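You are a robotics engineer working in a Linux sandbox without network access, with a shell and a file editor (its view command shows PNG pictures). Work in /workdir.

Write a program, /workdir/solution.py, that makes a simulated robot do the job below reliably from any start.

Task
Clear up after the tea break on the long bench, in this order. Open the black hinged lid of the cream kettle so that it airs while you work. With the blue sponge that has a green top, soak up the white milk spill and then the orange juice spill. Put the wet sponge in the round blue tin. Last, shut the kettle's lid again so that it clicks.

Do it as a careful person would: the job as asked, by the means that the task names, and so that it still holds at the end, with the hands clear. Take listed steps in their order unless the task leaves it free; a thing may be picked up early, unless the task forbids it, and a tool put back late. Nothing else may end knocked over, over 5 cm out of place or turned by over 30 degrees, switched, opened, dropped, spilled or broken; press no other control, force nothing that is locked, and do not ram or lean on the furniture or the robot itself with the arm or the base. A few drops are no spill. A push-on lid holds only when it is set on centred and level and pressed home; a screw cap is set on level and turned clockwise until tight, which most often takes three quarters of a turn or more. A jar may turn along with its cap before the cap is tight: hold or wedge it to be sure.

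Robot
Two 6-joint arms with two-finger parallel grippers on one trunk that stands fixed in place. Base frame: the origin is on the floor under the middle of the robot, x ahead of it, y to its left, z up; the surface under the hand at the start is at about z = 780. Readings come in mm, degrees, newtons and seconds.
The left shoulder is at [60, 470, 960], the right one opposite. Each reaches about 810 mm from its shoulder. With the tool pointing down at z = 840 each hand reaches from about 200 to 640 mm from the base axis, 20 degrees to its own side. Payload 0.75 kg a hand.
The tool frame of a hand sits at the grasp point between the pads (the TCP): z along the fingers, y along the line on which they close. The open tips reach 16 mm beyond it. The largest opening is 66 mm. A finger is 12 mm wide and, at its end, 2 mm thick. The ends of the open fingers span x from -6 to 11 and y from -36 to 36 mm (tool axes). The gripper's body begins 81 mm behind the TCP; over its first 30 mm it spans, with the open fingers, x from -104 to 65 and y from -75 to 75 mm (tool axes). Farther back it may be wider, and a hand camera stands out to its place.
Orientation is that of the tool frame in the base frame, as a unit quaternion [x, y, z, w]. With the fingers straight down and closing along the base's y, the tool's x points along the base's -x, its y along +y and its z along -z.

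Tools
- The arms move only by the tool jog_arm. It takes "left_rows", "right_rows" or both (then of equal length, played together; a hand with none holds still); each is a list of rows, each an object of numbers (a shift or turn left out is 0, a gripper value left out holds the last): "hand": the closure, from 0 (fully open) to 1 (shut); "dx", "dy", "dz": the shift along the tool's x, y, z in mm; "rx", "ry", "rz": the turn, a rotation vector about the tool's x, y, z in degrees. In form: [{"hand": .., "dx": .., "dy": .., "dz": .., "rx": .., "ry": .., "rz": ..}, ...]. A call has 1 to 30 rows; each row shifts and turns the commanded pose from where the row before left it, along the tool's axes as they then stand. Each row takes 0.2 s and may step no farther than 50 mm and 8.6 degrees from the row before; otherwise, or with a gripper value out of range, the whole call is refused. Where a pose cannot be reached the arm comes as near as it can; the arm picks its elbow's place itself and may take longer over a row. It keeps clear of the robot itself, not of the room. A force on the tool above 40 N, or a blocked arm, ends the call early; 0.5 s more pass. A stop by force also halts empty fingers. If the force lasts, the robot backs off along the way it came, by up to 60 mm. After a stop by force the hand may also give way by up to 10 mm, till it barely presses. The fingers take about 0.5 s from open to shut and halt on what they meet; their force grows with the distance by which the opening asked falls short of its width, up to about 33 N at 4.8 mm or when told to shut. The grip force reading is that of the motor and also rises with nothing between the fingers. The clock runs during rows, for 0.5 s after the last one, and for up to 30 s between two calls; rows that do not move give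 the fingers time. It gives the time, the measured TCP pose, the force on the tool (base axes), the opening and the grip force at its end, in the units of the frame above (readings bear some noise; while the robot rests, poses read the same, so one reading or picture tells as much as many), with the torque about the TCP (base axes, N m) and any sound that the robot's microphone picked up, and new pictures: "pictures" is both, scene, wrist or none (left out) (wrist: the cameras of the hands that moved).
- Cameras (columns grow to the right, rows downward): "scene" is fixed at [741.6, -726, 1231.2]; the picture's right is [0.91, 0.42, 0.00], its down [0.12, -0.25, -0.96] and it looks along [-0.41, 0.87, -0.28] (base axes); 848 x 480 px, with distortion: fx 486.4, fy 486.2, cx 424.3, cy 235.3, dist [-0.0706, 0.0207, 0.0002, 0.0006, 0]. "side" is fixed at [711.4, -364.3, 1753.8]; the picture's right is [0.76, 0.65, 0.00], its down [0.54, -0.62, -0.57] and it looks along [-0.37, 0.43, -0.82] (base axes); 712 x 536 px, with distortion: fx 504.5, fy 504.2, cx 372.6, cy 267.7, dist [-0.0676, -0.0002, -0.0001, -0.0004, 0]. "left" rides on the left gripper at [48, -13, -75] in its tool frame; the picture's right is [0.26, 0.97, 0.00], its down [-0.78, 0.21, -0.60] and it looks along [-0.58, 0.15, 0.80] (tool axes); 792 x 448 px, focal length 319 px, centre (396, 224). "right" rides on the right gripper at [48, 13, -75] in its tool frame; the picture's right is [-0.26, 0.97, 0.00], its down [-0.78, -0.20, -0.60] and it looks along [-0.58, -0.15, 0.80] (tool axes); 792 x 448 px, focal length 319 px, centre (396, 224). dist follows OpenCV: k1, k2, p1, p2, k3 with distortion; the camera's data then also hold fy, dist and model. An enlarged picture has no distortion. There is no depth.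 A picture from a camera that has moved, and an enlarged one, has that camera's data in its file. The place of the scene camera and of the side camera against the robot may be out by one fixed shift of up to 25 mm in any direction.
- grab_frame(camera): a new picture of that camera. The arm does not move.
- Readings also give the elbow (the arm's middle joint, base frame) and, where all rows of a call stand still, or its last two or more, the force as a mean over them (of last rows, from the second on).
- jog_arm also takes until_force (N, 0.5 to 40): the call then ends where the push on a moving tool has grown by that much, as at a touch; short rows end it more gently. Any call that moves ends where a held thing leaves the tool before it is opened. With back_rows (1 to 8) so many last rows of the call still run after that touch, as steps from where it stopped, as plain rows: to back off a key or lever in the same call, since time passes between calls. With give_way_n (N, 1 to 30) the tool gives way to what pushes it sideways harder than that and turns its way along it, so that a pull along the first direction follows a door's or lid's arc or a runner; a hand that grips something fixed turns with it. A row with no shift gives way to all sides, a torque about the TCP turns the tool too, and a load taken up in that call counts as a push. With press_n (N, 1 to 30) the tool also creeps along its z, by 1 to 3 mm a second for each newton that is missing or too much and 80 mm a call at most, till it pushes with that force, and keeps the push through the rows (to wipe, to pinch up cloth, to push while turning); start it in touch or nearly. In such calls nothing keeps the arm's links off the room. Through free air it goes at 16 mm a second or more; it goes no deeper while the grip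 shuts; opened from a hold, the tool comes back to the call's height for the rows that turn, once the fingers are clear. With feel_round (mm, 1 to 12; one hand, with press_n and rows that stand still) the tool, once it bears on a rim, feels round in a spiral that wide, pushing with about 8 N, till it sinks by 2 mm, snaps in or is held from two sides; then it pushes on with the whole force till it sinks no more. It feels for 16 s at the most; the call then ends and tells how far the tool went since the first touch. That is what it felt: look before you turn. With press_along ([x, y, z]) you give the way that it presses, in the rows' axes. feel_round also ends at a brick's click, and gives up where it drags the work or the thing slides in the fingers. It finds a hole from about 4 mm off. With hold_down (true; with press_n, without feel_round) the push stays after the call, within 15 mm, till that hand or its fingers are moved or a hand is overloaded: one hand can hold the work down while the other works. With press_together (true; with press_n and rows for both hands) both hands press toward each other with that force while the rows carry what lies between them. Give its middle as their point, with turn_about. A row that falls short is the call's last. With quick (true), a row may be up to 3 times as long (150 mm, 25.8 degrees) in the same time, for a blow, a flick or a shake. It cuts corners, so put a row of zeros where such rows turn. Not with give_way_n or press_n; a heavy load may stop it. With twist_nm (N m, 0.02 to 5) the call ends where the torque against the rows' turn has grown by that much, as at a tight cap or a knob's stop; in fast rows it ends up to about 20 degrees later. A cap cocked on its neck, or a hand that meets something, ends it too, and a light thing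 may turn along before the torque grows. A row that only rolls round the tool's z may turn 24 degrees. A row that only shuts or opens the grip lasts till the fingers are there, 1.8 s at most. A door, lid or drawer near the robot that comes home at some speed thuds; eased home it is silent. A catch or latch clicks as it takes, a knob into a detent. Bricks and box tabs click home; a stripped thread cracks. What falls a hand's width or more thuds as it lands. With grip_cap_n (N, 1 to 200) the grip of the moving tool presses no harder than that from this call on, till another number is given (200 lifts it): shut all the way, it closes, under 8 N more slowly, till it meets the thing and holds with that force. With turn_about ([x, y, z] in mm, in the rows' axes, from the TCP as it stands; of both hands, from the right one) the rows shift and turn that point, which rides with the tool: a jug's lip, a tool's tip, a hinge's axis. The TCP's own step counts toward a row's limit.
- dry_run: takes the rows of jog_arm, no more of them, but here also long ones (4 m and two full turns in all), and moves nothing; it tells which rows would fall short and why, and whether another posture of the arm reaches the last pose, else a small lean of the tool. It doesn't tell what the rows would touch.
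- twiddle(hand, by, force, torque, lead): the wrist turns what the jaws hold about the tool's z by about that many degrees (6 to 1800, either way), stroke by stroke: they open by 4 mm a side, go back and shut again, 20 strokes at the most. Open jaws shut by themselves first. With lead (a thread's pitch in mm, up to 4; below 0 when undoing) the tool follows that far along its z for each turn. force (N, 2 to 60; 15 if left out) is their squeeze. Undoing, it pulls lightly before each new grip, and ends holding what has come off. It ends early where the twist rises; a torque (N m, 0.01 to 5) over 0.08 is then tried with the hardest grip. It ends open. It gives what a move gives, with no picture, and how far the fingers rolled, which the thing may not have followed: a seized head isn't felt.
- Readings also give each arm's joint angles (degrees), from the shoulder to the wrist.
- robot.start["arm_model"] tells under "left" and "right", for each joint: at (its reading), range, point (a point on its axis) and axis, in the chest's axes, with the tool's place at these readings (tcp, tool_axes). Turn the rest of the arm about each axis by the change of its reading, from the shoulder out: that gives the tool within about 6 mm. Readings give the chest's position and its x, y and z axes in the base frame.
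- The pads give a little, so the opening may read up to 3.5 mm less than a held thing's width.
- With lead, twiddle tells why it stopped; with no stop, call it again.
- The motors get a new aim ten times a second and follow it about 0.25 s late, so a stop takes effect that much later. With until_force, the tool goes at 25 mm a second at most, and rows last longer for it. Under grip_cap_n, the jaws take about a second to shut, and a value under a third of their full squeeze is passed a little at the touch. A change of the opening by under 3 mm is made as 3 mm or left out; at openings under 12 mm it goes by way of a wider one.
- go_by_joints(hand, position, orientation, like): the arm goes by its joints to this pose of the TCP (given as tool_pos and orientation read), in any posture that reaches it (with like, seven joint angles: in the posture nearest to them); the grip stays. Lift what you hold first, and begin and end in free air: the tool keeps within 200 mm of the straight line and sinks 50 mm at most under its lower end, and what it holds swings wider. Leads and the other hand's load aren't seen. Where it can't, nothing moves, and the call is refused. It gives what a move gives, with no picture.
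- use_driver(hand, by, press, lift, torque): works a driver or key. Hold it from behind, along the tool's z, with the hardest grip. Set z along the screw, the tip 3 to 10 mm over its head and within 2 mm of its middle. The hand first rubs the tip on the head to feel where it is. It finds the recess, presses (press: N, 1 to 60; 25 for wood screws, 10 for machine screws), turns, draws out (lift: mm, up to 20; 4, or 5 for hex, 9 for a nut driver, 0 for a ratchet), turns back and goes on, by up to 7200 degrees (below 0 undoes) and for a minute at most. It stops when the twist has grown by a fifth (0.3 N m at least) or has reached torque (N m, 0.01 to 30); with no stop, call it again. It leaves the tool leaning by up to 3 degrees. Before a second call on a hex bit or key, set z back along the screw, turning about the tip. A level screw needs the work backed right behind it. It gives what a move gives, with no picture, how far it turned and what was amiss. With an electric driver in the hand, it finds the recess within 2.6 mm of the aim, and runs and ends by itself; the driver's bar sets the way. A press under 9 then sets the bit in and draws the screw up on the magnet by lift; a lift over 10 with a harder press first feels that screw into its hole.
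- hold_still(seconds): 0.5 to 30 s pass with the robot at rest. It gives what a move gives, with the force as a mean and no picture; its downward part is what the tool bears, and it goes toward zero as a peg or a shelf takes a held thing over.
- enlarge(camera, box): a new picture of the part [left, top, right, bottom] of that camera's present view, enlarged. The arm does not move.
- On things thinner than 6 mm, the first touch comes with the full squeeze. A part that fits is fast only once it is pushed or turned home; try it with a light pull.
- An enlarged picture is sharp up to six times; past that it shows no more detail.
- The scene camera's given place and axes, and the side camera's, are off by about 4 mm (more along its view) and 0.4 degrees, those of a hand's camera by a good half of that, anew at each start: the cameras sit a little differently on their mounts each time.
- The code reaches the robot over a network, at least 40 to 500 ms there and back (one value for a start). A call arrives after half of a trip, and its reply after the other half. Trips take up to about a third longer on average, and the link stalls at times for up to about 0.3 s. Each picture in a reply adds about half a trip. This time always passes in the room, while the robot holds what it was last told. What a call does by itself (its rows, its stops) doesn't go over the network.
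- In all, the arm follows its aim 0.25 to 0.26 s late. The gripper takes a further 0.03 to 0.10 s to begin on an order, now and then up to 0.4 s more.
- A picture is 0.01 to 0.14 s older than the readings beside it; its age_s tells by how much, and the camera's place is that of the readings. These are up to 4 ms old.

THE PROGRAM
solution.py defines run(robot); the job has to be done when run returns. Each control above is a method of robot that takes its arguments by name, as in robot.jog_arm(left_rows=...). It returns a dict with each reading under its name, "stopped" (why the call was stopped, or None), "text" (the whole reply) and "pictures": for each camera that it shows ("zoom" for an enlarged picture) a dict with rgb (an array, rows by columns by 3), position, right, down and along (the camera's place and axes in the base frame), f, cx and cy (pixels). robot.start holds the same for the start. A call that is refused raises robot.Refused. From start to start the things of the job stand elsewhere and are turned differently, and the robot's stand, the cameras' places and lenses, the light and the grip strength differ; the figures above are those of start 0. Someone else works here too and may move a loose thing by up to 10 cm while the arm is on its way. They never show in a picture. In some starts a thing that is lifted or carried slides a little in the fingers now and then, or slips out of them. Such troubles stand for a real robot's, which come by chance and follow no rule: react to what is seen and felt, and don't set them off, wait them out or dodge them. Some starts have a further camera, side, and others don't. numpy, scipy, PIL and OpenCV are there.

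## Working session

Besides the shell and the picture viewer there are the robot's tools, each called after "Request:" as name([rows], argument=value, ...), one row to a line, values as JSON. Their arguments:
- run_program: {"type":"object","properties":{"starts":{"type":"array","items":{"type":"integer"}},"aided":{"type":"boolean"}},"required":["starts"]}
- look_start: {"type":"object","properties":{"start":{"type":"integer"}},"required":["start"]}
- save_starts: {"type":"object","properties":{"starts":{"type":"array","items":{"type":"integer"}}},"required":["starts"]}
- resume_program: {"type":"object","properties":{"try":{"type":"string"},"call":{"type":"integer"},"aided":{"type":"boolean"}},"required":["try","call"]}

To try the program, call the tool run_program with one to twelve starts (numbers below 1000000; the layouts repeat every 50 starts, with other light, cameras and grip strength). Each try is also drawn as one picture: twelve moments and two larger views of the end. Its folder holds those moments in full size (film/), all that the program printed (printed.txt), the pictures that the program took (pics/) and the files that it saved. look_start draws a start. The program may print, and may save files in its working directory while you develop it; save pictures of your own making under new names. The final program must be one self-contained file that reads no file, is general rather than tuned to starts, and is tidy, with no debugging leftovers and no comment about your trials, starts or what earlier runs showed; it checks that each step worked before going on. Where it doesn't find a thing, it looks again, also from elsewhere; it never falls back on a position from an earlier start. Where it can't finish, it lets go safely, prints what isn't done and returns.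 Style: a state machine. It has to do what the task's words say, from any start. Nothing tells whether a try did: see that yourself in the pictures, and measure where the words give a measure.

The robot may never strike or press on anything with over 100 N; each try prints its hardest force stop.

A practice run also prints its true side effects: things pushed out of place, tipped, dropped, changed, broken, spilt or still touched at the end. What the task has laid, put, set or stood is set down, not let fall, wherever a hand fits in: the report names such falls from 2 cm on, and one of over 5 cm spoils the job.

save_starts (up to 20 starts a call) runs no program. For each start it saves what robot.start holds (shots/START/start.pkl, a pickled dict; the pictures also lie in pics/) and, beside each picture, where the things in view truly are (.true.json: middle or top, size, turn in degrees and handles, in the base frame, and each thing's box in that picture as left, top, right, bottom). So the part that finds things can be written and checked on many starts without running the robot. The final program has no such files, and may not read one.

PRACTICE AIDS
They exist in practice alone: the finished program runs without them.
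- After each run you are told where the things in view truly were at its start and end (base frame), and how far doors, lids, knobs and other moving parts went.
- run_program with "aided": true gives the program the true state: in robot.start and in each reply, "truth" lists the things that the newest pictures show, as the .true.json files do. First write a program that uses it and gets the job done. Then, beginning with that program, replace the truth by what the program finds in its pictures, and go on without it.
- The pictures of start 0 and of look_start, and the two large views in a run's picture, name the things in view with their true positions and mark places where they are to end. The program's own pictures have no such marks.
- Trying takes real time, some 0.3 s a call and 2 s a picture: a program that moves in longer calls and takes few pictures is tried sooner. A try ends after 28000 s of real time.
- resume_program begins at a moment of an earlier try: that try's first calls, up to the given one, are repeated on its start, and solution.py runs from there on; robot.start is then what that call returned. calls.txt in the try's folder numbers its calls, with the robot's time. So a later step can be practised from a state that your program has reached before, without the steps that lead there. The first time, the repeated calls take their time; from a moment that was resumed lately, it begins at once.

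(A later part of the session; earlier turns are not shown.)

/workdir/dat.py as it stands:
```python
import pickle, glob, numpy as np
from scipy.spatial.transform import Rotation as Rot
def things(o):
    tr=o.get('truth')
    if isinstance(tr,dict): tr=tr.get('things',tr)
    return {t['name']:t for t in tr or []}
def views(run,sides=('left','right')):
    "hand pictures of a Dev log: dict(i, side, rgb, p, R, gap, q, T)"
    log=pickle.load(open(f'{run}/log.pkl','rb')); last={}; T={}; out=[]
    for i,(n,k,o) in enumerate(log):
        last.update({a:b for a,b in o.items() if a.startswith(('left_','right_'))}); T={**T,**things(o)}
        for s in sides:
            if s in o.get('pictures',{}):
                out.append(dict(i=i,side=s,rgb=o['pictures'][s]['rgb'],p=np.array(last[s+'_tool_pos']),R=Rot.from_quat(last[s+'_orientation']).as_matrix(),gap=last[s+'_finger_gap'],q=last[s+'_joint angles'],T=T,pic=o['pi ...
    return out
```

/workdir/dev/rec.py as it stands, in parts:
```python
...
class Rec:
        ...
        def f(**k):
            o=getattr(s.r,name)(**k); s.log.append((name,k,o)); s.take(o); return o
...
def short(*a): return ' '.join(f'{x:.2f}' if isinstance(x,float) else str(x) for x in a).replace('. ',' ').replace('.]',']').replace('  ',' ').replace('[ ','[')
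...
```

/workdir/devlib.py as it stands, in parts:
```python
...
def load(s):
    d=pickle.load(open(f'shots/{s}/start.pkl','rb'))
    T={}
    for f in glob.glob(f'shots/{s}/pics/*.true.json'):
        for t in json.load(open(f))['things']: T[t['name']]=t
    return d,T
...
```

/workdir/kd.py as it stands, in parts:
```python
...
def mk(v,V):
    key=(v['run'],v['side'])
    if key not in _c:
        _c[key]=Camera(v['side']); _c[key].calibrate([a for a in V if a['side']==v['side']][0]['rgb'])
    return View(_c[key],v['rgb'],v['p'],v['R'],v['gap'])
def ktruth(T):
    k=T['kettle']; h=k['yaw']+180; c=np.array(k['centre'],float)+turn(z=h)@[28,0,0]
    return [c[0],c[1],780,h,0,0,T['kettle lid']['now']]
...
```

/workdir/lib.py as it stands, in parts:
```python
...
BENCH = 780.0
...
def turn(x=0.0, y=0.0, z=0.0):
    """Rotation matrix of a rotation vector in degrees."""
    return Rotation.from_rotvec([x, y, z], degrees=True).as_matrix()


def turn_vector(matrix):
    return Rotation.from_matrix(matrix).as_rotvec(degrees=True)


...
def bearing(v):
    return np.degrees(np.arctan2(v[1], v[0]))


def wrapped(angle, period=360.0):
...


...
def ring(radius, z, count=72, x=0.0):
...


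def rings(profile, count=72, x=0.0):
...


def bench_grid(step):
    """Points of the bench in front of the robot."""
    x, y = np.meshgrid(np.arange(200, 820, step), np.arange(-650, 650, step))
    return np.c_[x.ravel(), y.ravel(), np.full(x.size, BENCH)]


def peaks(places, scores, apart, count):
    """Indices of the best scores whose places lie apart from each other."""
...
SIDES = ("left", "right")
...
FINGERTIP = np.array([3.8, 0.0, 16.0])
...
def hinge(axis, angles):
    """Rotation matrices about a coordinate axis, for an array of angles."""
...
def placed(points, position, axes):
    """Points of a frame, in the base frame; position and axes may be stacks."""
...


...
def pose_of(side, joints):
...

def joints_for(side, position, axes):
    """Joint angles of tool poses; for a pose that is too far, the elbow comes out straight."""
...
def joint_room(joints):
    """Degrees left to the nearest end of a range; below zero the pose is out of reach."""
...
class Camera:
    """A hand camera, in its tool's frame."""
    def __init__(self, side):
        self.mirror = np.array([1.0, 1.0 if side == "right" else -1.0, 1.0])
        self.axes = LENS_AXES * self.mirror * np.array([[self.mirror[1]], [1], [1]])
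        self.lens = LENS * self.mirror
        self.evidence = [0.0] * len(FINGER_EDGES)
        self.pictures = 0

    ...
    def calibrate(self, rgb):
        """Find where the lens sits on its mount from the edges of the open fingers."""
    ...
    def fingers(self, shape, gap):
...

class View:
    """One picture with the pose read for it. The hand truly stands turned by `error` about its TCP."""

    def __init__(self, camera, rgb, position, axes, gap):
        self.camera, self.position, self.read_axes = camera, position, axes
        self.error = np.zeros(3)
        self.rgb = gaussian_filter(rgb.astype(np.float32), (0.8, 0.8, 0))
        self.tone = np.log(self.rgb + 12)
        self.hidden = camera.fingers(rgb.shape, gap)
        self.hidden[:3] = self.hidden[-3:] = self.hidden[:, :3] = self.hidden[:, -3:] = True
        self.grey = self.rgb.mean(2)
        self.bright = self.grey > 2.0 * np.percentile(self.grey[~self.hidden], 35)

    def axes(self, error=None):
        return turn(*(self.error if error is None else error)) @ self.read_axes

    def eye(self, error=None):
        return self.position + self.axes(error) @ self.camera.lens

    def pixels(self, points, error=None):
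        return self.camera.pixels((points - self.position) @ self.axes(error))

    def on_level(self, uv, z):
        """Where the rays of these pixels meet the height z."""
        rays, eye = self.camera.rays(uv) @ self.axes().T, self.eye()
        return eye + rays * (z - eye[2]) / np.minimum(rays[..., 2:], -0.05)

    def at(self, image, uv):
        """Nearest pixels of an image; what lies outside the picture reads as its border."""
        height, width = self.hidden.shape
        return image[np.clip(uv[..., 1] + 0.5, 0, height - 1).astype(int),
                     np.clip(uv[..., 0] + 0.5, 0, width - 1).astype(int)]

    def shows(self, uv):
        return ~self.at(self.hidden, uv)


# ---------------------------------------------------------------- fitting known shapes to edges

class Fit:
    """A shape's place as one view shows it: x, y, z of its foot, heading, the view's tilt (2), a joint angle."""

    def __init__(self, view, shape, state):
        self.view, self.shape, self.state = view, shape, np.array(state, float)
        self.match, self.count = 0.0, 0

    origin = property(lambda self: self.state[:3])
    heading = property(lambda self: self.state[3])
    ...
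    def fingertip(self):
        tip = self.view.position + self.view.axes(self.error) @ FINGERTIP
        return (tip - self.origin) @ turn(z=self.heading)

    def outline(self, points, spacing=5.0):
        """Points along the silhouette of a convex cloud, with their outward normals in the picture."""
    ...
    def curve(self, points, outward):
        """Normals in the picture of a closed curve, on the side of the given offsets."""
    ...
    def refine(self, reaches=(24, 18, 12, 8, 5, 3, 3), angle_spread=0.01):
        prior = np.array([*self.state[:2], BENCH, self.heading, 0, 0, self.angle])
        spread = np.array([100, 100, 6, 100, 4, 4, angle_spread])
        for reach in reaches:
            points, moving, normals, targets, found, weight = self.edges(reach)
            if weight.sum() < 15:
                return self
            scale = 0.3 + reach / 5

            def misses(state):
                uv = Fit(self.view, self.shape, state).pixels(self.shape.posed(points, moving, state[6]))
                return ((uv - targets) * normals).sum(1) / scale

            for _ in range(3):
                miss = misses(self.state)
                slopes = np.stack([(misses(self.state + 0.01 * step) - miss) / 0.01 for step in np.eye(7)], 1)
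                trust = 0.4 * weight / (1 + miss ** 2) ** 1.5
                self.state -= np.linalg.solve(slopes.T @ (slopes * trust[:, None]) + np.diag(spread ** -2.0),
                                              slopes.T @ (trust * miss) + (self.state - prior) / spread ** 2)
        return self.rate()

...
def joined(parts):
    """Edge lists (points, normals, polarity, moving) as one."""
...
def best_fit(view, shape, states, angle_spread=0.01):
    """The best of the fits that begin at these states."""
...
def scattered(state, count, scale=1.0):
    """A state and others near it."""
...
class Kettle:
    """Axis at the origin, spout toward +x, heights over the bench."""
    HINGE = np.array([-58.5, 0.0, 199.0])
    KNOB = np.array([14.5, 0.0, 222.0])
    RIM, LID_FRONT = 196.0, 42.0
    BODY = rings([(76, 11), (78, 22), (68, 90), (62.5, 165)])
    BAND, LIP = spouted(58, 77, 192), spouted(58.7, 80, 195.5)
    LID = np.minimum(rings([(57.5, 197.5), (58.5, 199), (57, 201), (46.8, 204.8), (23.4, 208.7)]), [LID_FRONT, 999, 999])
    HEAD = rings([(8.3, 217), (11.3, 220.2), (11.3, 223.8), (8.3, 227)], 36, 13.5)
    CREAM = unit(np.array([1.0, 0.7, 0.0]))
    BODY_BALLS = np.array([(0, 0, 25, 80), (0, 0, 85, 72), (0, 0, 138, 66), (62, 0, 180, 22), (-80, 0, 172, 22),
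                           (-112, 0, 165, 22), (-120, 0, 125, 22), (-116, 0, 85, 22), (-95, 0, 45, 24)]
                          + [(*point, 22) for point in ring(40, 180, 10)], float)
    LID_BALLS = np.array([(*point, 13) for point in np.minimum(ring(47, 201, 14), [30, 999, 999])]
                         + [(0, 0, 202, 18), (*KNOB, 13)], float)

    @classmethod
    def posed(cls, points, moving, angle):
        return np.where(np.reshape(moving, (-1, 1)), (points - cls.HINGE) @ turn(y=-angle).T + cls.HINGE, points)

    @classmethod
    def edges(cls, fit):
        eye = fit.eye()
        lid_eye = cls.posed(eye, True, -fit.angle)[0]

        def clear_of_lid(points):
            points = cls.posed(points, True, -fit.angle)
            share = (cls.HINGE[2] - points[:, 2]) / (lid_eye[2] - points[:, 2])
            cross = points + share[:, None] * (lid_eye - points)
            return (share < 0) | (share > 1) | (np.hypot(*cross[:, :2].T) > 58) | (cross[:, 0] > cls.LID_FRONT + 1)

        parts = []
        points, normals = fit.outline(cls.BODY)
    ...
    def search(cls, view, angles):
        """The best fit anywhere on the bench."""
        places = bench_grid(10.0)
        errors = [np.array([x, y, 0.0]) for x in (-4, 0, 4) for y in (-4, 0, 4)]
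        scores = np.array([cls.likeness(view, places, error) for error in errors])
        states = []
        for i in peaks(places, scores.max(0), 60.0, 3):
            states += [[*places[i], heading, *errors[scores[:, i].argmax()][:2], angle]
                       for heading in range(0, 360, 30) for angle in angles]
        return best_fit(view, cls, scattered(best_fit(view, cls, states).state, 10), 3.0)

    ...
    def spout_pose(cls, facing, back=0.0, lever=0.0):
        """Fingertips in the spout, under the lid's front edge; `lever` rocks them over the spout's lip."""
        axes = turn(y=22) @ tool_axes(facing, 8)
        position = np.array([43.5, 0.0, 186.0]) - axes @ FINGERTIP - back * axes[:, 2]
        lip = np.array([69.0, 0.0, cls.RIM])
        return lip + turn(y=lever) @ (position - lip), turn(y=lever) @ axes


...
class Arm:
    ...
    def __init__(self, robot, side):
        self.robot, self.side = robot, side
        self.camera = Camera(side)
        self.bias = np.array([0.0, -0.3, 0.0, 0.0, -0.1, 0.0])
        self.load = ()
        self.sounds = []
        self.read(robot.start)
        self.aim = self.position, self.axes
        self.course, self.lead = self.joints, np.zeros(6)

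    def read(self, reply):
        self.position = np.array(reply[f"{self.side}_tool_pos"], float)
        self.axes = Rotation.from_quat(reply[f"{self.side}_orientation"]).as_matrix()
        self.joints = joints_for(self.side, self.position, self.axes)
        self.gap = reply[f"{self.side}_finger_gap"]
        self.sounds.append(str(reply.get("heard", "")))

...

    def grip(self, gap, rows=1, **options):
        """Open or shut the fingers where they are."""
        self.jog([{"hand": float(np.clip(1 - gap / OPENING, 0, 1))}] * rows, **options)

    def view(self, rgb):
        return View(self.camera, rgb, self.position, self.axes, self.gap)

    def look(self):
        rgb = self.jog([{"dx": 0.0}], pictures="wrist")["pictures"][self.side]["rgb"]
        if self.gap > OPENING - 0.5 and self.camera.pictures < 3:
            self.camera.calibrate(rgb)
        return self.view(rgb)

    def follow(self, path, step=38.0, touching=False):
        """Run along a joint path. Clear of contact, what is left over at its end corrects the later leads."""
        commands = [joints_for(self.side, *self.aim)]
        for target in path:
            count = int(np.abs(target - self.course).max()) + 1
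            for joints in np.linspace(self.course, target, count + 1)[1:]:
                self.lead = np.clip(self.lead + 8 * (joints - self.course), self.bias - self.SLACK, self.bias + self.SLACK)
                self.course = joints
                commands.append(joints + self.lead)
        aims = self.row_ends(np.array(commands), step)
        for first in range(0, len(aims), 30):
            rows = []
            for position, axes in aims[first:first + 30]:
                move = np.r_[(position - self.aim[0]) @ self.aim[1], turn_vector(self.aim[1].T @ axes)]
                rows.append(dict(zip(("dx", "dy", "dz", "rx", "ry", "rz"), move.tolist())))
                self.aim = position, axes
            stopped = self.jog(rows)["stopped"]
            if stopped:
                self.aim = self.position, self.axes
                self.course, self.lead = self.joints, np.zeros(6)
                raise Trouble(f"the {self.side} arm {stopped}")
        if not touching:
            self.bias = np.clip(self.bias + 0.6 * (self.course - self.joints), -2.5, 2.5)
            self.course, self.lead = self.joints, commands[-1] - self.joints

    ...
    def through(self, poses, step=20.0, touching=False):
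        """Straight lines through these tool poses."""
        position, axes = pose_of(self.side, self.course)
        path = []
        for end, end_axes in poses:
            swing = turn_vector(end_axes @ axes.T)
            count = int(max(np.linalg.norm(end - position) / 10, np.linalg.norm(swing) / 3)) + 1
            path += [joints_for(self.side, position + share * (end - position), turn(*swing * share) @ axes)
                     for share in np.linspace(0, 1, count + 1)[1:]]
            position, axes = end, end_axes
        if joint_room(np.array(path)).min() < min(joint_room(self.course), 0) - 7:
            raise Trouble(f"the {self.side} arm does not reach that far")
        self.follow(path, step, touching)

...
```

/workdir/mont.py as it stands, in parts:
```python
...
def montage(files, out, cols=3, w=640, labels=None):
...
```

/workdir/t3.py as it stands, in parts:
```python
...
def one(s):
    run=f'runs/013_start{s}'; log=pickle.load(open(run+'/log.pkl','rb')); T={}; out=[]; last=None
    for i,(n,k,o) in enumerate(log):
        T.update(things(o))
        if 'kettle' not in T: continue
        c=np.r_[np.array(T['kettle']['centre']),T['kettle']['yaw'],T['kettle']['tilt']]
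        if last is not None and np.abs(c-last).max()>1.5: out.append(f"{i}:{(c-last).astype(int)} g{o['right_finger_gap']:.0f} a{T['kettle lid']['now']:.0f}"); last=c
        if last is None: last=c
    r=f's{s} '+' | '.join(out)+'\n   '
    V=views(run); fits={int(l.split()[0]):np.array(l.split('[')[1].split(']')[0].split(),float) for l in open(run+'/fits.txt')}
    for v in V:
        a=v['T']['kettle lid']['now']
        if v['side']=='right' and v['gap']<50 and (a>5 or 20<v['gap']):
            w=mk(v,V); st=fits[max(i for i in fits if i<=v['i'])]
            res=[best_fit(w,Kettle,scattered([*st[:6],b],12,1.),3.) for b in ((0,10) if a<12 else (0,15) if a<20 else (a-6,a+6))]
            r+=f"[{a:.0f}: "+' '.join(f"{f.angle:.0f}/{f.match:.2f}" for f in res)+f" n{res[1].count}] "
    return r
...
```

View /workdir/v/a.png

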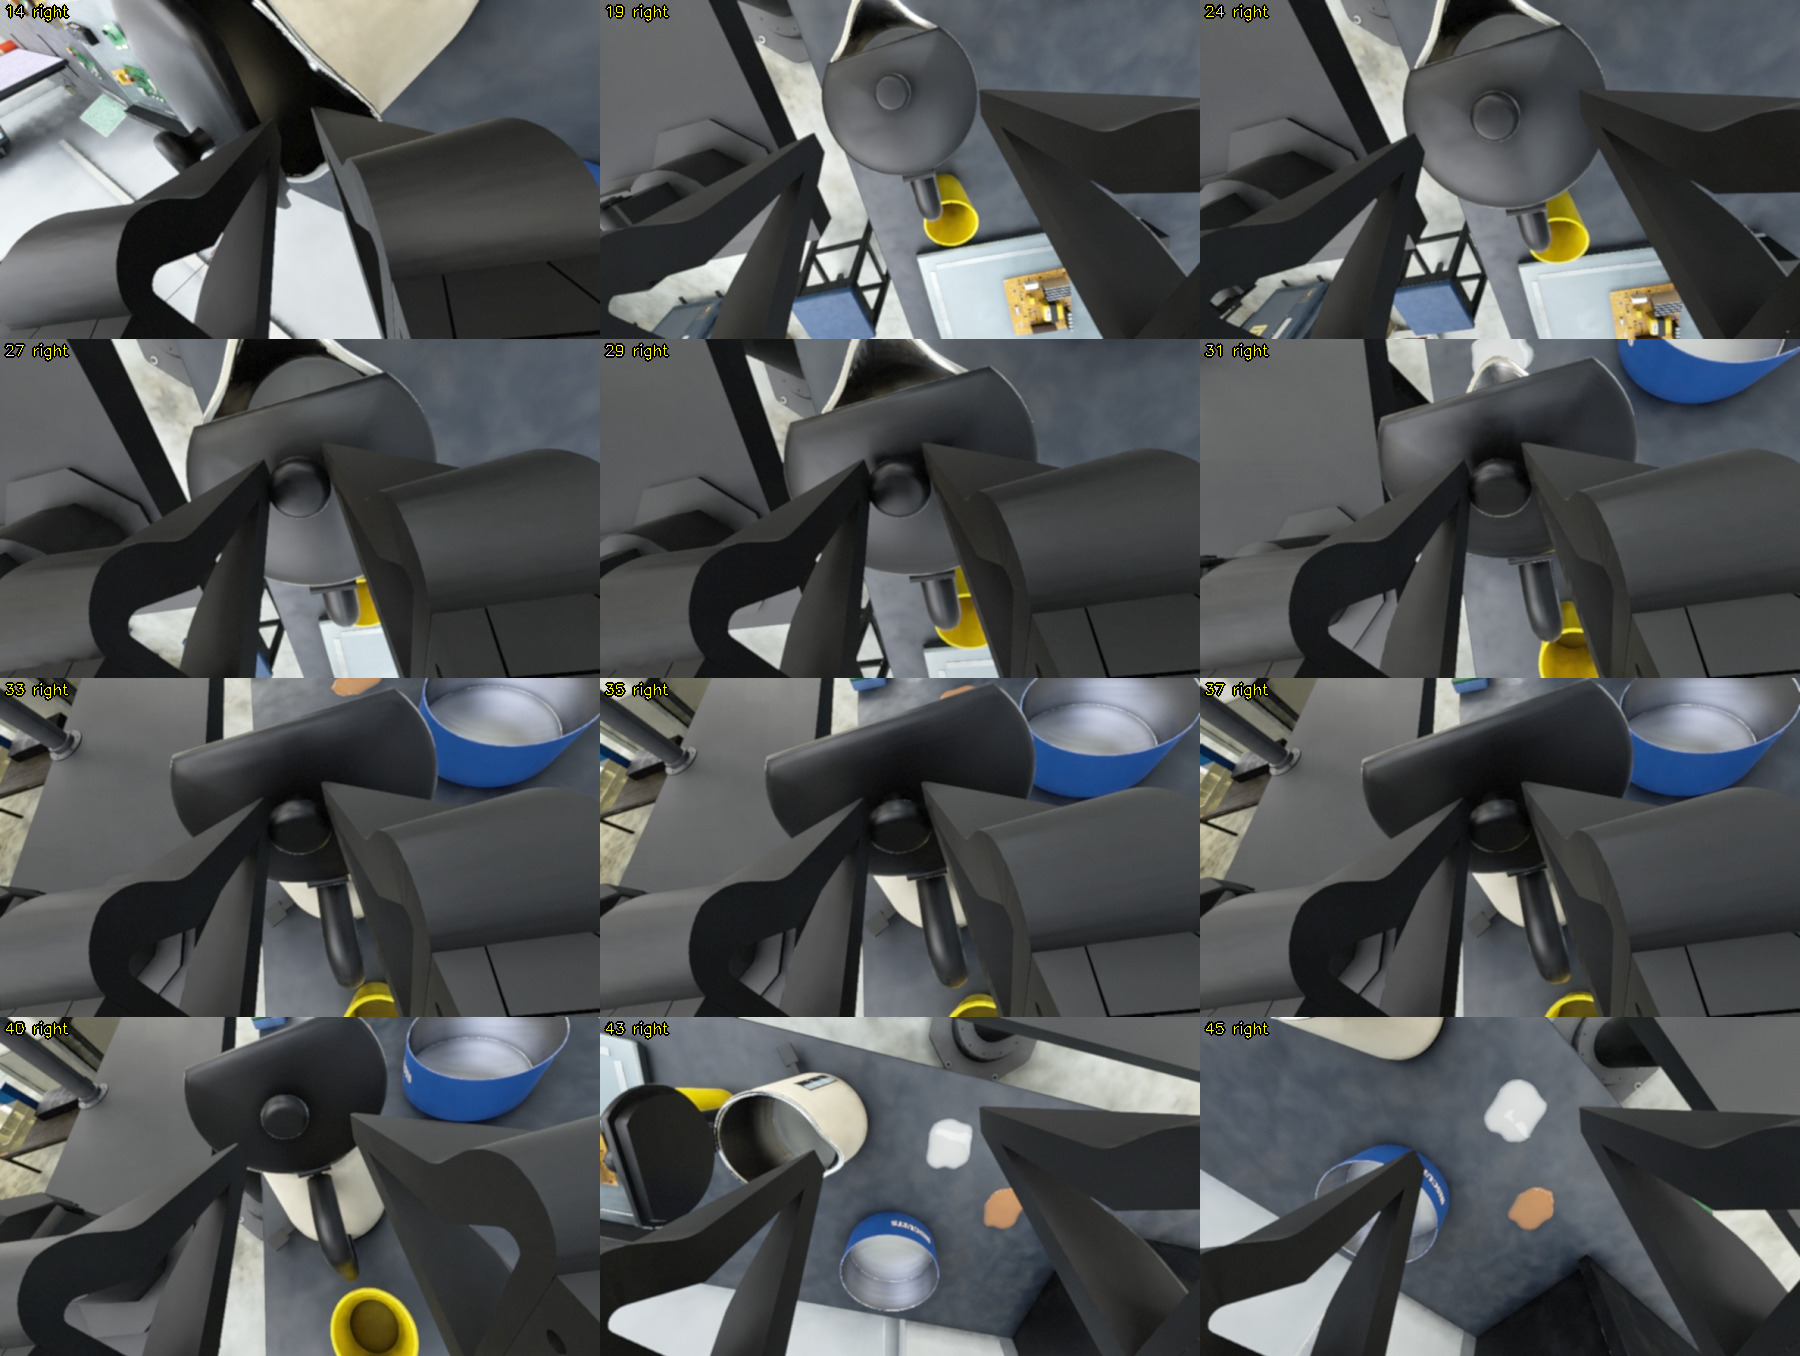

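```bash
cd /workdir && cat > t5.py <<'E'
from kd import *
from multiprocessing import Pool
def one(s):
    run=f'runs/013_start{s}'; V=[v for v in views(run) if v['side']=='right']; M=[]
    for v in V:
        if 15<v['gap']<30: continue
        w=mk(v,V); kt=ktruth(v['T']); f=best_fit(w,Kettle,scattered(kt,30,1.2)); f=best_fit(w,Kettle,scattered(f.state,12,.5))
        if f.match<0.62 or f.count<140: continue
        Q=turn(z=kt[3]-f.heading); p=np.array(kt[:3])+Q@(w.position-f.origin); R=Q@w.axes(f.error)
        M.append((v['i'],joints_for('right',v['p'],v['R']),p,R,f.match,v['p'],v['R']))
    return M
if __name__=='__main__':
    S=(2,14,36,9,30,17); A=Pool(2).map(one,S); pickle.dump(dict(zip(S,A)),open('m13.pkl','wb'))
E
OMP_NUM_THREADS=1 python t5.py; cat > t6.py <<'E'
from kd import *
A=pickle.load(open('m13.pkl','rb'))
for s,M in A.items():
    def res(d):
        r=[]
        for i,q,p,R,m,_,_ in M:
            a,B=pose_of('right',q+d); r.append(np.r_[(p-a),turn_vector(R@B.T)])
        return np.array(r)
    x=least_squares(lambda d:np.r_[(res(d)/[3,3,3,1,1,2]).ravel(),d/3],np.zeros(6),loss='soft_l1').x
    print('s',s,'offsets',x)
    for m,a,b in zip(M,res(np.zeros(6)),res(x)): print('  ',m[0],short(m[1].round().astype(int)) if 0 else '',a,b,round(m[4],2))
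E
python t6.py | sed 's/  */ /g'
```

```text
s 2 offsets [-2.1 -1. 1.5 3.4 -0.7 2. ]
 0 [-3.8 -5.7 -1.7 2. 1.9 -3.3] [-2.4 -2. -0.9 -0.3 -0.4 -0.3] 0.79
 3 [-0.2 -8.8 -6.4 2.9 1.4 -5.3] [ 1.5 -1.3 -2.3 0.2 -0.2 -1.5] 0.78
 6 [-3. -7.3 -4. 2.6 1.5 -3.6] [-0.1 0.8 0.8 -0.2 -0.1 0.5] 0.73
 8 [-3.7 -7.3 -4.6 3. 3.1 -3.5] [0.1 1.1 0.2 0.3 1.6 1. ] 0.72
 16 [-5. -2.7 1.5 3. 0.5 -3.9] [-3. -0. 0. -0.2 -0.9 0.1] 0.82
 19 [-2.2 -3.8 1.4 3.8 1.5 -4.3] [ 0.5 -0.8 1.2 0.6 0.1 0.1] 0.84
 21 [-2.2 -3.4 1.7 3.6 1.3 -4.3] [ 0.2 -0.4 1.1 0.4 -0.1 0.2] 0.85
 37 [ 5.5 -5.5 6.3 3.5 1.8 -3.4] [ 3. -0. -1.8 0.7 1.1 1.1] 0.8
s 14 offsets [-1.3 -1.7 2.2 2. -3. 2.2]
 0 [-5.7 -4.4 -2.7 3.1 -1.5 -0.7] [-5.6 -6.2 1. 0.2 -0.6 1.9] 0.66
 3 [-0.5 -2.8 -6.5 3.7 -1.3 -3.3] [ 0.3 -0.6 -2.4 0.5 0.2 -0.9] 0.72
 7 [-1.1 -0.3 -4.4 3.2 -1.5 -3.5] [ 0.9 1.8 0.3 -0.2 -0.1 -1. ] 0.72
 9 [-1.4 -0.2 -4.7 3.8 -0. -2.7] [ 0.7 1.9 -0. 0.4 1.4 -0.1] 0.69
 11 [-2.3 -0. -4.9 3.9 0.4 -2.8] [ 0.5 2.1 -0.3 0.4 1.8 -0.1] 0.72
 19 [-5.3 -2.8 1.7 2.7 -3.8 -5. ] [-6.2 -2.6 1.9 0.4 -2. -1.1] 0.79
 24 [-0.8 -2.4 0.7 2.5 -2.1 -3.8] [-1.4 -1.9 1.3 0.4 -0.3 0.3] 0.84
 40 [ 0.9 -3.2 -2.6 -0.2 0.3 -3.9] [-2.2 -1.9 -4.3 -0.4 0.3 1. ] 0.79
 43 [ 0.8 16.6 -7.8 -0.1 -1.6 -4.7] [-0.2 16.7 -5.8 -2.7 -0.4 -1.8] 0.7
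s 36 offsets [-0.9 0.2 0.1 -1.1 1.6 1.6]
 0 [ -1.3 -10.6 -0.3 -2.6 -0.4 -0.1] [-4.8 -0.8 1. -0.5 -0.7 2.8] 0.76
 3 [ 7.8 -13.2 -1.1 -1.9 -1.1 -4.5] [ 3.4 -3. -2.1 -0. -0.5 -1.6] 0.72
 8 [ 6.6 -11.1 0.2 -1.9 -0.1 -2.7] [ 2.1 -0.6 -0.6 0. 0.4 0. ] 0.7
 10 [ 5.8 -10. 1. -2.1 0.9 -2.1] [ 1.6 0.7 0.2 -0.2 1.5 0.5] 0.76
 18 [-1.8 -9.4 -2.3 -1.9 0.2 -3. ] [-2.8 0.7 0.5 0.1 -1.1 -0.8] 0.78
 20 [ 0.4 -9.2 -2.2 -2.1 1.1 -2.5] [-0.4 0.9 0.6 -0.2 -0.2 -0.5] 0.83
 38 [-0.5 0.9 -1.5 -0.1 3.7 1.6] [4.5 5.9 0. 0.2 1.1 1.3] 0.8
s 9 offsets [ 0.1 -0.9 2.1 0.2 -2.5 0.9]
 0 [-3.7 3.2 -4.7 1.1 -1.6 -0.9] [-3.7 -0.3 -1.8 -0.1 -1.1 -0.3] 0.81
 3 [ 1. 0.7 -6.1 1.5 -1.4 -1.8] [ 0. -2.3 -2.9 0.3 -0.5 -2. ] 0.79
 8 [ 0.3 1.6 -5.9 1.3 -0.8 -0.3] [ 0.3 -0.4 -2. 0. -0. -0.4] 0.72
 10 [-0.4 1.6 -5.1 1.4 0. -0.8] [ 0.3 0.3 -1.1 0.1 0.8 -0.9] 0.75
 18 [-4. -0.2 -2.6 1.3 -2.4 -1.7] [-3.2 -1.7 1.2 0.2 -1.8 -0.6] 0.83
 22 [-2.5 0.2 -2.8 1. -2.1 -1.8] [-1.3 -0.7 1.1 -0. -1.5 -0.6] 0.87
 38 [ 2.1 1. -6.4 -0.9 0.4 -1.4] [ 2.7 1. 1. -0.2 -0.5 1.1] 0.78
s 30 offsets [-1.5 -0.2 0.7 1.3 0.1 -3.5]
 0 [ -6.8 -12.5 -3.6 0.4 0.2 5.2] [-6.2 -8.9 -1.3 -0.3 -1. 2.7] 0.77
 3 [ 3.4 -9.5 -3.9 0.5 2.6 0.6] [ 3.4 -1.5 -0.9 0.1 0.1 -1.1] 0.79
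 8 [ 4.8 -9.6 -2.7 0.6 3.5 -0.5] [ 5.4 -1.3 0.6 0.4 1. -1.9] 0.73
 10 [ 1.3 -8.5 -2.6 0.2 3.9 1.9] [2.6 0.1 0.8 0.2 1.5 0.6] 0.75
 18 [-2.7 -4.8 -1.1 1.4 -0.6 2.5] [-1.9 1. 0.1 0.3 -0.6 0.4] 0.84
 21 [-1. -4.8 -0.6 1.5 0.2 2.3] [ 0.1 1.2 0.7 0.4 -0. 0.3] 0.88
 37 [ 3.9 -0.3 0.9 1.7 -2.3 1.4] [ 4.8 6.5 -1.6 0.4 1. 1.7] 0.83
s 17 offsets [-2.4 -1.5 1.8 5.1 -1.7 -1.3]
 0 [-5.3 0.6 -2.7 4.4 1.3 0.2] [-1. -1.1 -2.2 -0.1 -0.2 -0.9] 0.82
 3 [-4.1 -3.3 -5.2 4.4 4.3 -2.4] [ 1. 0.3 0.3 0.3 0.6 -1.3] 0.81
 7 [-7. -4.2 -6.9 4. 4.7 -0.9] [-0.7 1.1 0.5 0.3 0.7 0.7] 0.71
 10 [-6.5 -4.6 -8.2 3.8 3.7 -2.3] [-0.3 0.7 -0.9 0. -0.2 -0.7] 0.75
 12 [-7.8 -3.7 -7.2 4. 4.9 -1.4] [-0.5 1.7 -0.2 0.2 1.2 0.7] 0.71
 20 [-5.9 0.8 3.7 5.4 -0.6 -1.1] [-3.1 -2.1 0.7 0.1 -1.1 -0. ] 0.84
 24 [-3.8 2.8 1.2 4.2 0.8 -1.8] [-0.1 0.3 0.1 -0.9 -0.2 0. ] 0.85
 29 [-3.7 1.2 2.6 5.4 0.3 -1.5] [-0.3 -1.4 1.2 0.3 -0.5 0.3] 0.84
 43 [ 7.8 -6.1 9.1 4.3 -2.7 -3.9] [ 0.8 -4.1 -1.6 0.4 0.8 0.7] 0.8
```

```bash
cd /workdir && python - <<'E'
s=open('src/c_view.py').read()
i=s.index('class View:')
s=s[:i]+'''class View:
    """One picture with the hand's pose for it. A fit may find the hand tilted further, by `error` about its TCP."""

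    def __init__(self, arm, rgb):
        self.arm, self.camera, self.motors = arm, arm.camera, arm.motors
        self.position, self.axes = arm.position, arm.axes
        self.rgb = gaussian_filter(rgb.astype(np.float32), (0.8, 0.8, 0))
        self.tone = np.log(self.rgb + 12)
        self.hidden = self.camera.fingers(rgb.shape, arm.gap)
        self.hidden[:3] = self.hidden[-3:] = self.hidden[:, :3] = self.hidden[:, -3:] = True
        red, green, blue = np.moveaxis(self.rgb, -1, 0)
        self.grey = self.rgb.mean(2)
        self.bright = self.grey > 2.0 * np.percentile(self.grey[~self.hidden], 35)
        self.green = (green > 1.25 * red) & (green > 1.15 * blue) & (2 * green - red - blue > 24)
        self.blue = (blue > 1.9 * red + 8) & (blue > 1.3 * green)
        self.orange = (red > 1.2 * green) & (red > 1.5 * blue + 10)

    def eye(self, error=(0, 0, 0)):
        return self.position + turn(*error) @ self.axes @ self.camera.lens

    def pixels(self, points, error=(0, 0, 0)):
        return self.camera.pixels((points - self.position) @ (turn(*error) @ self.axes))

    def on_level(self, uv, z):
        """Where the rays of these pixels meet the height z."""
        rays, eye = self.camera.rays(uv) @ self.axes.T, self.eye()
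        return eye + rays * (z - eye[2]) / np.minimum(rays[..., 2:], -0.05)

    def at(self, image, uv):
        """Nearest pixels of an image; what lies outside the picture reads as its border."""
        height, width = self.hidden.shape
        return image[np.clip(uv[..., 1] + 0.5, 0, height - 1).astype(int),
                     np.clip(uv[..., 0] + 0.5, 0, width - 1).astype(int)]

    def shows(self, uv):
        return ~self.at(self.hidden, uv)

    def likeness(self, places, patches, error=(0, 0, 0)):
        """How well each place meets the patches: (points, mask), with the points' x axis toward the camera."""
        facing = hinge(2, bearing((self.eye(error) - places).T))
        score = 1.0
        for points, mask in patches:
            uv = self.pixels(placed(points, places, facing), error)
            shown = self.shows(uv)
            score = score * (self.at(mask, uv) & shown).sum(1) / (shown.sum(1) + 3)
        return score
'''
open('src/c_view.py','w').write(s)

s=open('src/d_fit.py').read()
s=s.replace("self.match, self.count = 0.0, 0\n","self.match, self.count, self.information = 0.0, 0, None\n")
s=s.replace("self.view.axes(self.error) @ FINGERTIP","turn(*self.error) @ self.view.axes @ FINGERTIP")
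s=s.replace('''                self.state -= np.linalg.solve(slopes.T @ (slopes * trust[:, None]) + np.diag(spread ** -2.0),
                                              slopes.T @ (trust * miss) + (self.state - prior) / spread ** 2)
''','''                self.information = slopes.T @ (slopes * trust[:, None]) + np.diag(spread ** -2.0)
                self.state -= np.linalg.solve(self.information, slopes.T @ (trust * miss) + (self.state - prior) / spread ** 2)
''')
s+='''

class Calibration:
    """Estimates by how much each joint stands off its reading, from all sightings of things that stood still."""
    OFFSET_SPREAD = np.array([1.0, 1.0, 1.2, 2.5, 2.5, 2.5])
    FIT_SPREAD = np.array([2.0, 2.0, 1.5, 1.3, 0.6, 0.6])

    def __init__(self, arms):
        self.arms = arms
        self.sightings, self.places, self.latest = [], [], {}

    def moved(self, name):
        self.latest.pop(name, None)

    @staticmethod
    def restated(state, pose, new_pose):
        """A fit's state, had the hand stood at the new pose."""
        fitted = turn(*state[4:6]) @ pose[1]
        yaw = turn_vector(new_pose[1] @ fitted.T)[2]
        spin = turn(z=yaw)
        return np.r_[new_pose[0] + spin @ (state[:3] - pose[0]), state[3] + yaw,
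                     turn_vector(spin @ fitted @ new_pose[1].T)[:2]]

    def add(self, name, fit):
        """Take in a fit, then restate it and its view with the better offsets."""
        view, period = fit.view, fit.shape.PERIOD
        index = self.latest.get(name)
        if index is None or np.linalg.norm(self.places[index][:2] - fit.origin[:2]) > 35:
            index = self.latest[name] = len(self.places)
            self.places.append(fit.state[[0, 1, 3]])
        spread = 9 * np.linalg.inv(fit.information)[:6, :6] + np.diag(self.FIT_SPREAD ** 2)
        self.sightings.append((SIDES.index(view.arm.side), view.motors, (view.position, view.axes), fit.state.copy(),
                               index, period, np.linalg.inv(np.linalg.cholesky(spread))))
        self.solve()
        pose = pose_of(view.arm.side, view.motors + view.arm.offsets)
        fit.state[:6] = self.restated(fit.state, (view.position, view.axes), pose)
        view.position, view.axes = pose

    def solve(self):
        def misses(values):
            offsets, places = values[:12].reshape(2, 6), values[12:].reshape(-1, 3)
            rows = [(offsets / self.OFFSET_SPREAD).ravel()]
            for arm, motors, pose, state, index, period, weights in self.sightings:
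                x, y, heading = places[index]
                miss = self.restated(state, pose, pose_of(SIDES[arm], motors + offsets[arm])) - [x, y, BENCH, heading, 0, 0]
                miss[3] = wrapped(miss[3], period)
                rows.append(weights @ miss)
            return np.concatenate(rows)

        start = np.concatenate([self.arms[side].offsets for side in SIDES] + self.places)
        values = least_squares(misses, start, loss="soft_l1", f_scale=1.5, max_nfev=5).x
        self.places = list(values[12:].reshape(-1, 3))
        for side, offsets in zip(SIDES, values[:12].reshape(2, 6)):
            self.arms[side].offsets = offsets
'''
open('src/d_fit.py','w').write(s)

s=open('src/e_kettle.py').read()
i=s.index('    @classmethod\n    def likeness'); j=s.index('        states = []\n')
s=s[:i]+'''    @classmethod
    def search(cls, view, angles):
        """The best fit anywhere on the bench: a dark top on a bright body on a dark ground."""
        flank = np.vstack([arc(radius, z, 55, 5) for radius, z in ((76, 30), (69, 85), (64, 140), (60, 180))])
        patches = (flank, view.bright), (arc(93, 0, 90, 10), ~view.bright), (rings([(22, 203), (44, 203)], 9), ~view.bright)
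        places = bench_grid(10.0)
        errors = [(x, y, 0) for x in (-4, 0, 4) for y in (-4, 0, 4)]
        scores = np.array([view.likeness(places, patches, error) for error in errors])
'''+s[j:]
s=s.replace("    HINGE = np","    PERIOD = 360.0\n    HINGE = np")
s=s.replace("return lip + turn(y=lever) @ (position - lip), turn(y=lever) @ axes","return lip + turn(y=lever) @ (position - lip) + [lever / 4.5, 0, 0], turn(y=lever) @ axes")
open('src/e_kettle.py','w').write(s)

s=open('src/a_head.py').read()
s=s.replace('''def bench_grid''','''def arc(radius, z, half_angle, count):
    a = np.radians(np.linspace(-half_angle, half_angle, count))
    return np.c_[radius * np.cos(a), radius * np.sin(a), np.full(count, float(z))]


def bench_grid''')
open('src/a_head.py','w').write(s)

s=open('src/i_arm.py').read()
s=s.replace('''        self.bias = np.array([0.0, -0.3''','''        self.offsets = np.zeros(6)
        self.bias = np.array([0.0, -0.3''')
i=s.index("        self.aim = self.position, self.axes\n"); j=s.index('    def grip')
s=s[:i]+'''        self.aim_here()

    joints = property(lambda self: self.motors + self.offsets)
    intended = property(lambda self: self.course + self.offsets)
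    position = property(lambda self: pose_of(self.side, self.joints)[0])
    axes = property(lambda self: pose_of(self.side, self.joints)[1])

    def read(self, reply):
        axes = Rotation.from_quat(reply[f"{self.side}_orientation"]).as_matrix()
        self.motors = joints_for(self.side, np.array(reply[f"{self.side}_tool_pos"], float), axes)
        self.gap = reply[f"{self.side}_finger_gap"]
        self.sounds.append(str(reply.get("heard", "")))

    def aim_here(self):
        self.aim, self.course, self.lead = pose_of(self.side, self.motors), self.motors, np.zeros(6)

    def jog(self, rows, **options):
        reply = self.robot.jog_arm(**{f"{self.side}_rows": rows}, **options)
        self.read(reply)
        if reply["stopped"] or "commanded pose is now the measured" in reply["text"]:
            self.aim_here()
        return reply

'''+s[j:]
s=s.replace('''    def view(self, rgb):
        return View(self.camera, rgb, self.position, self.axes, self.gap)

''','').replace("return self.view(rgb)","return View(self, rgb)")
s=s.replace("for target in path:","for target in np.array(path) - self.offsets:")
s=s.replace('''                self.aim = self.position, self.axes
                self.course, self.lead = self.joints, np.zeros(6)
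                raise''','''                raise''')
s=s.replace("(self.course - self.joints), -2.5","(self.course - self.motors), -2.5").replace("self.course, self.lead = self.joints, commands[-1] - self.joints","self.course, self.lead = self.motors, commands[-1] - self.motors")
s=s.replace("pose_of(self.side, self.course)","pose_of(self.side, self.intended)").replace("min(joint_room(self.course), 0)","min(joint_room(self.intended), 0)")
open('src/i_arm.py','w').write(s)
E
cat > src/g_tin.py <<'E'


# ---------------------------------------------------------------- the tin

class Tin:
    PERIOD = 1e-3
    RADIUS, HEIGHT, FLOOR = 89.0, 85.0, 7.0

    @staticmethod
    def posed(points, moving, angle):
        return points

    @classmethod
    def edges(cls, fit):
        rim = ring(cls.RADIUS, cls.HEIGHT, 90)
        points, normals = fit.outline(rings([(cls.RADIUS, 1), (cls.RADIUS, cls.HEIGHT)], 120), 4.0)
        wall = points[:, 2] < cls.HEIGHT - 8
        return joined([(rim, fit.curve(rim, rim * [0.01, 0.01, 0]), np.zeros(3), False),
                       (points[wall], normals[wall], BLUE_EDGE, False)])

    @classmethod
    def search(cls, view):
        """The best fit anywhere on the bench: a blue wall round an inside that is not blue."""
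        wall = np.vstack([arc(cls.RADIUS, z, 55, 7) for z in (15, 45, 72)])
        around = np.vstack([arc(cls.RADIUS + 14, 0, 80, 9), ring(cls.RADIUS - 14, cls.HEIGHT, 14)])
        places = bench_grid(6.0)
        scores = view.likeness(places, [(wall, view.blue), (around, ~view.blue)])
        return best_fit(view, cls, np.vstack([scattered([*places[i], 0, 0, 0, 0], 5) for i in peaks(places, scores, 60, 2)]))
E
sed -i 's/^class Fit:/BLUE_EDGE, GREEN_EDGE = unit(np.array([-1.0, 0.0, 1.0])), unit(np.array([-0.6, 1.0, -0.6]))\n\n\nclass Fit:/' src/d_fit.py
./build.sh
cat > kd.py <<'E'
from lib import *
from dat import *
from mont import montage
from devlib import load
np.set_printoptions(precision=1,suppress=True,linewidth=200)
class FakeArm:
    def __init__(s,side,rgb): s.side=side; s.camera=Camera(side); s.camera.calibrate(rgb); s.offsets=np.zeros(6)
    joints=property(lambda s:s.motors+s.offsets); position=property(lambda s:pose_of(s.side,s.joints)[0]); axes=property(lambda s:pose_of(s.side,s.joints)[1])
    def view(s,v): s.motors=joints_for(s.side,v['p'],v['R']); s.gap=v['gap']; return View(s,v['rgb'])
def arms_of(V): return {side:FakeArm(side,[a for a in V if a['side']==side][0]['rgb']) for side in SIDES}
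def sview(s,side):
    d,T=load(s); rgb=d['pictures'][side]['rgb']
    return FakeArm(side,rgb).view(dict(rgb=rgb,p=np.array(d[side+'_tool_pos']),R=Rot.from_quat(d[side+'_orientation']).as_matrix(),gap=66)),rgb,T
def ktruth(T):
    k=T['kettle']; h=k['yaw']+180; c=np.array(k['centre'],float)+turn(z=h)@[28,0,0]
    return [c[0],c[1],780,h,0,0,T['kettle lid']['now']]
def gam(rgb,g=.65): return (255*(rgb[...,::-1]/255)**g).astype(np.uint8)
def draw(f,rgb,zoom=1):
    im=cv2.resize(gam(rgb),None,fx=zoom,fy=zoom,interpolation=cv2.INTER_CUBIC)
    pts,mv,n,t,found,w=f.edges(3); uv=t-found[:,None]*n
    for a,b,c in zip(uv,found,w):
        cv2.circle(im,np.int32((a+.5)*zoom*16-8),12,(0,255,0) if abs(b)<1.3 and c>.5 else (0,0,255),-1,cv2.LINE_AA,4)
    return im
def crop(im,f,zoom,size=200):
    u,v=(f.pixels(np.array([[0,0,30.]]))[0]*zoom).astype(int); im=np.pad(im,((2000,2000),(2000,2000),(0,0))); s=size*zoom//2
    return im[v+2000-s:v+2000+s,u+2000-s:u+2000+s]
E
cat > t7.py <<'E'
from kd import *
ims=[];lab=[]
for s in (2,14,36,9,30,17):
    V=views(f'runs/013_start{s}'); A=arms_of(V); C=Calibration(A); Vr=[v for v in V if v['side']=='right']; last=None
    for v in Vr:
        w=A['right'].view(v); kt=np.array(ktruth(v['T']))
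        if last is not None and np.abs(kt-last).max()>1.1: C.moved('kettle')
        last=kt
        if not 15<v['gap']<30:
            f=best_fit(w,Kettle,scattered(kt,16,1.2)); f=best_fit(w,Kettle,scattered(f.state,8,.5))
            if f.match>0.62 and f.count>140:
                a=f.state[:6]-kt[:6]; C.add('kettle',f)
                if s in(17,36): print('  ',v['i'],'before',a,'after',f.state[:6]-kt[:6])
    print(s,A['right'].offsets)
    for v in Vr[-2:]:
        w=A['right'].view(v); r=''
        for R in (86,88,90,92):
            Tin.RADIUS=R; f=Tin.search(w); r+=f' | {R}: {f.match:.2f} {f.state[:3]-[*v["T"]["biscuit tin"]["centre"][:2],780]}{f.state[4:6]}'
            if R==90: ims.append(crop(draw(f,v['rgb'],2),f,2,220)); lab.append(f'{s} {v["i"]}')
        print(v['i'],f.count,r.replace('  ',' '))
montage(ims,'v/a.png',4,440,lab)
E
python t7.py | sed 's/  */ /g'
```

```text
2 [-0. 0.1 0.1 3.5 -0.4 2.7]
34 118 | 86: 0.53 [-20.1 -17.8 3.5][-1. 2.4] | 88: 0.53 [-18.1 -13.7 2.3][-0.9 2.2] | 90: 0.34 [-4.5 -7.6 -0.5][-1.3 0.3] | 92: 0.60 [-14.2 -4.8 2.5][-0.5 1.5]
37 115 | 86: 0.53 [-15. -13.8 -2.6][-0.7 2.5] | 88: 0.68 [-19.2 -17.9 1.1][-1.2 2.4] | 90: 0.59 [-15.6 -14.2 -0.2][-1.2 1.9] | 92: 0.65 [-13.3 -3.5 -1.2][-0.4 1.8]
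14 [ 0. 0.6 -0.4 1.9 -2.7 2.1]
43 140 | 86: 0.63 [-43.1 27.4 4.6][4.4 4.9] | 88: 0.49 [-24.8 0.7 2.6][-1.8 2.5] | 90: 0.70 [-24.5 -6.7 4.8][-3.3 2.3] | 92: 0.68 [-17.5 8.9 0.4][-0.7 2.2]
45 94 | 86: 0.53 [-19.1 12.9 0.4][-0.9 2.2] | 88: 0.46 [-15.4 11.1 -0.7][1.2 1.7] | 90: 0.41 [ 0.8 19.4 1.1][ 3. -0.2] | 92: 0.49 [1.8 2.3 1.8][-2.3 -0.1]
 0 before [ 1.3 10.8 0.3 0.3 -2.6 -0.3] after [ 1.5 3.5 -0.2 -0. -0.2 -0.1]
 3 before [-1.1 6.9 3.7 4.3 0.5 -0.4] after [-0.2 7.9 1.2 4. 0.1 -0.4]
 8 before [-1.4 5.5 -0.3 2.4 0. 0.6] after [-2. 5.6 -0.1 2.4 0.1 0.4]
 18 before [ 1.6 3.5 -1.1 3. 0.1 -0.3] after [ 2.4 4. -0.6 3.2 0. -0.2]
 20 before [ 0.1 3.7 -0.8 3. -0.3 0.7] after [-0.3 3.9 -0.5 2.6 -0.2 0.4]
 38 before [-3.9 -2.5 -1. -0.1 0.4 2.4] after [-3.6 -2. -0.1 -0.6 0.2 0.7]
36 [-0. 0.4 -0.2 -1.1 1.6 2.1]
35 108 | 86: 0.31 [23.3 19.1 0. ][ 0.1 -1.8] | 88: 0.36 [22.5 9.8 0. ][-0.3 -1.5] | 90: 0.33 [30.4 24.8 0.1][ 0.4 -2.4] | 92: 0.37 [34.2 24.8 0.1][ 0.5 -2.7]
38 100 | 86: 0.55 [-18.8 -33.8 0.7][-0.9 2.6] | 88: 0.35 [-12.4 -22.7 0.6][0.3 1.8] | 90: 0.67 [-14.3 -27.7 0.9][-0.8 2.1] | 92: 0.63 [-11.9 -25.3 0.1][-0.9 1.7]
9 [-0. 0.5 0.1 -0.3 -2.3 0.3]
35 91 | 86: 0.41 [-2.7 5.5 1.3][5. 2.8] | 88: 0.41 [2.4 9.1 1.2][5. 2.] | 90: 0.19 [10.5 -2.6 0. ][ 2. -0.8] | 92: 0.14 [ 7.6 -3.9 -0.2][ 2.3 -0.3]
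38 109 | 86: 0.53 [-17.1 -20.9 1.7][0.4 3.5] | 88: 0.55 [-15.5 -17.7 0.2][0.6 3.4] | 90: 0.64 [ -8.3 -19.3 1.9][-0.5 1.9] | 92: 0.75 [ -6.6 -16. 4.2][-0.3 1.4]
30 [ 0. -0.1 0.5 1.3 0.3 -2.9]
34 52 | 86: 0.05 [ 2.2 9.9 -0. ][ 0.2 -0.1] | 88: 0.08 [-4.4 6.4 0. ][0. 0.1] | 90: 0.11 [20.1 15.2 0.1][ 0.6 -1.6] | 92: 0.35 [ 8.2 14.7 -0. ][ 0.8 -0.5]Traceback (most recent call last):
  File "/workdir/t7.py", line 18, in <module>
    Tin.RADIUS=R; f=Tin.search(w); r+=f' | {R}: {f.match:.2f} {f.state[:3]-[*v["T"]["biscuit tin"]["centre"][:2],780]}{f.state[4:6]}'
                    ~~~~~~~~~~^^^
  File "/workdir/lib.py", line 559, in search
    return best_fit(view, cls, np.vstack([scattered([*places[i], 0, 0, 0, 0], 5) for i in peaks(places, scores, 60, 2)]))
  File "/workdir/lib.py", line 375, in best_fit
    fits = [Fit(view, shape, state).refine((28, 18, 11, 7, 4)) for state in states]
            ~~~~~~~~~~~~~~~~~~~~~~~~~~~~~~^^^^^^^^^^^^^^^^^^^^
  File "/workdir/lib.py", line 342, in refine
    points, moving, normals, targets, found, weight = self.edges(reach)
                                                      ~~~~~~~~~~^^^^^^^
  File "/workdir/lib.py", line 322, in edges
    tone = sum(cv2.remap(self.view.tone, (probes + k * sideways).astype(np.float32), None, cv2.INTER_LINEAR,
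           ~~~^^^^^^^^^^^^^^^^^^^^^^^^^^^^^^^^^^^^^^^^^^^^^^^^^^^^^^^^^^^^^^^^^^^^^^^^^^^^^^^^^^^^^^^^^^^^^^
                         borderMode=cv2.BORDER_REPLICATE) for k in (-1, 0, 1)) / 3
                         ^^^^^^^^^^^^^^^^^^^^^^^^^^^^^^^^^^^^^^^^^^^^^^^^^^^^^
  File "/workdir/lib.py", line 322, in <genexpr>
    tone = sum(cv2.remap(self.view.tone, (probes + k * sideways).astype(np.float32), None, cv2.INTER_LINEAR,
               ~~~~~~~~~^^^^^^^^^^^^^^^^^^^^^^^^^^^^^^^^^^^^^^^^^^^^^^^^^^^^^^^^^^^^^^^^^^^^^^^^^^^^^^^^^^^^
                         borderMode=cv2.BORDER_REPLICATE) for k in (-1, 0, 1)) / 3
                         ^^^^^^^^^^^^^^^^^^^^^^^^^^^^^^^^
cv2.error: OpenCV(4.12.0) /io/opencv/modules/imgproc/src/imgwarp.cpp:1703: error: (-215:Assertion failed) !_map1.empty() in function 'remap'
```

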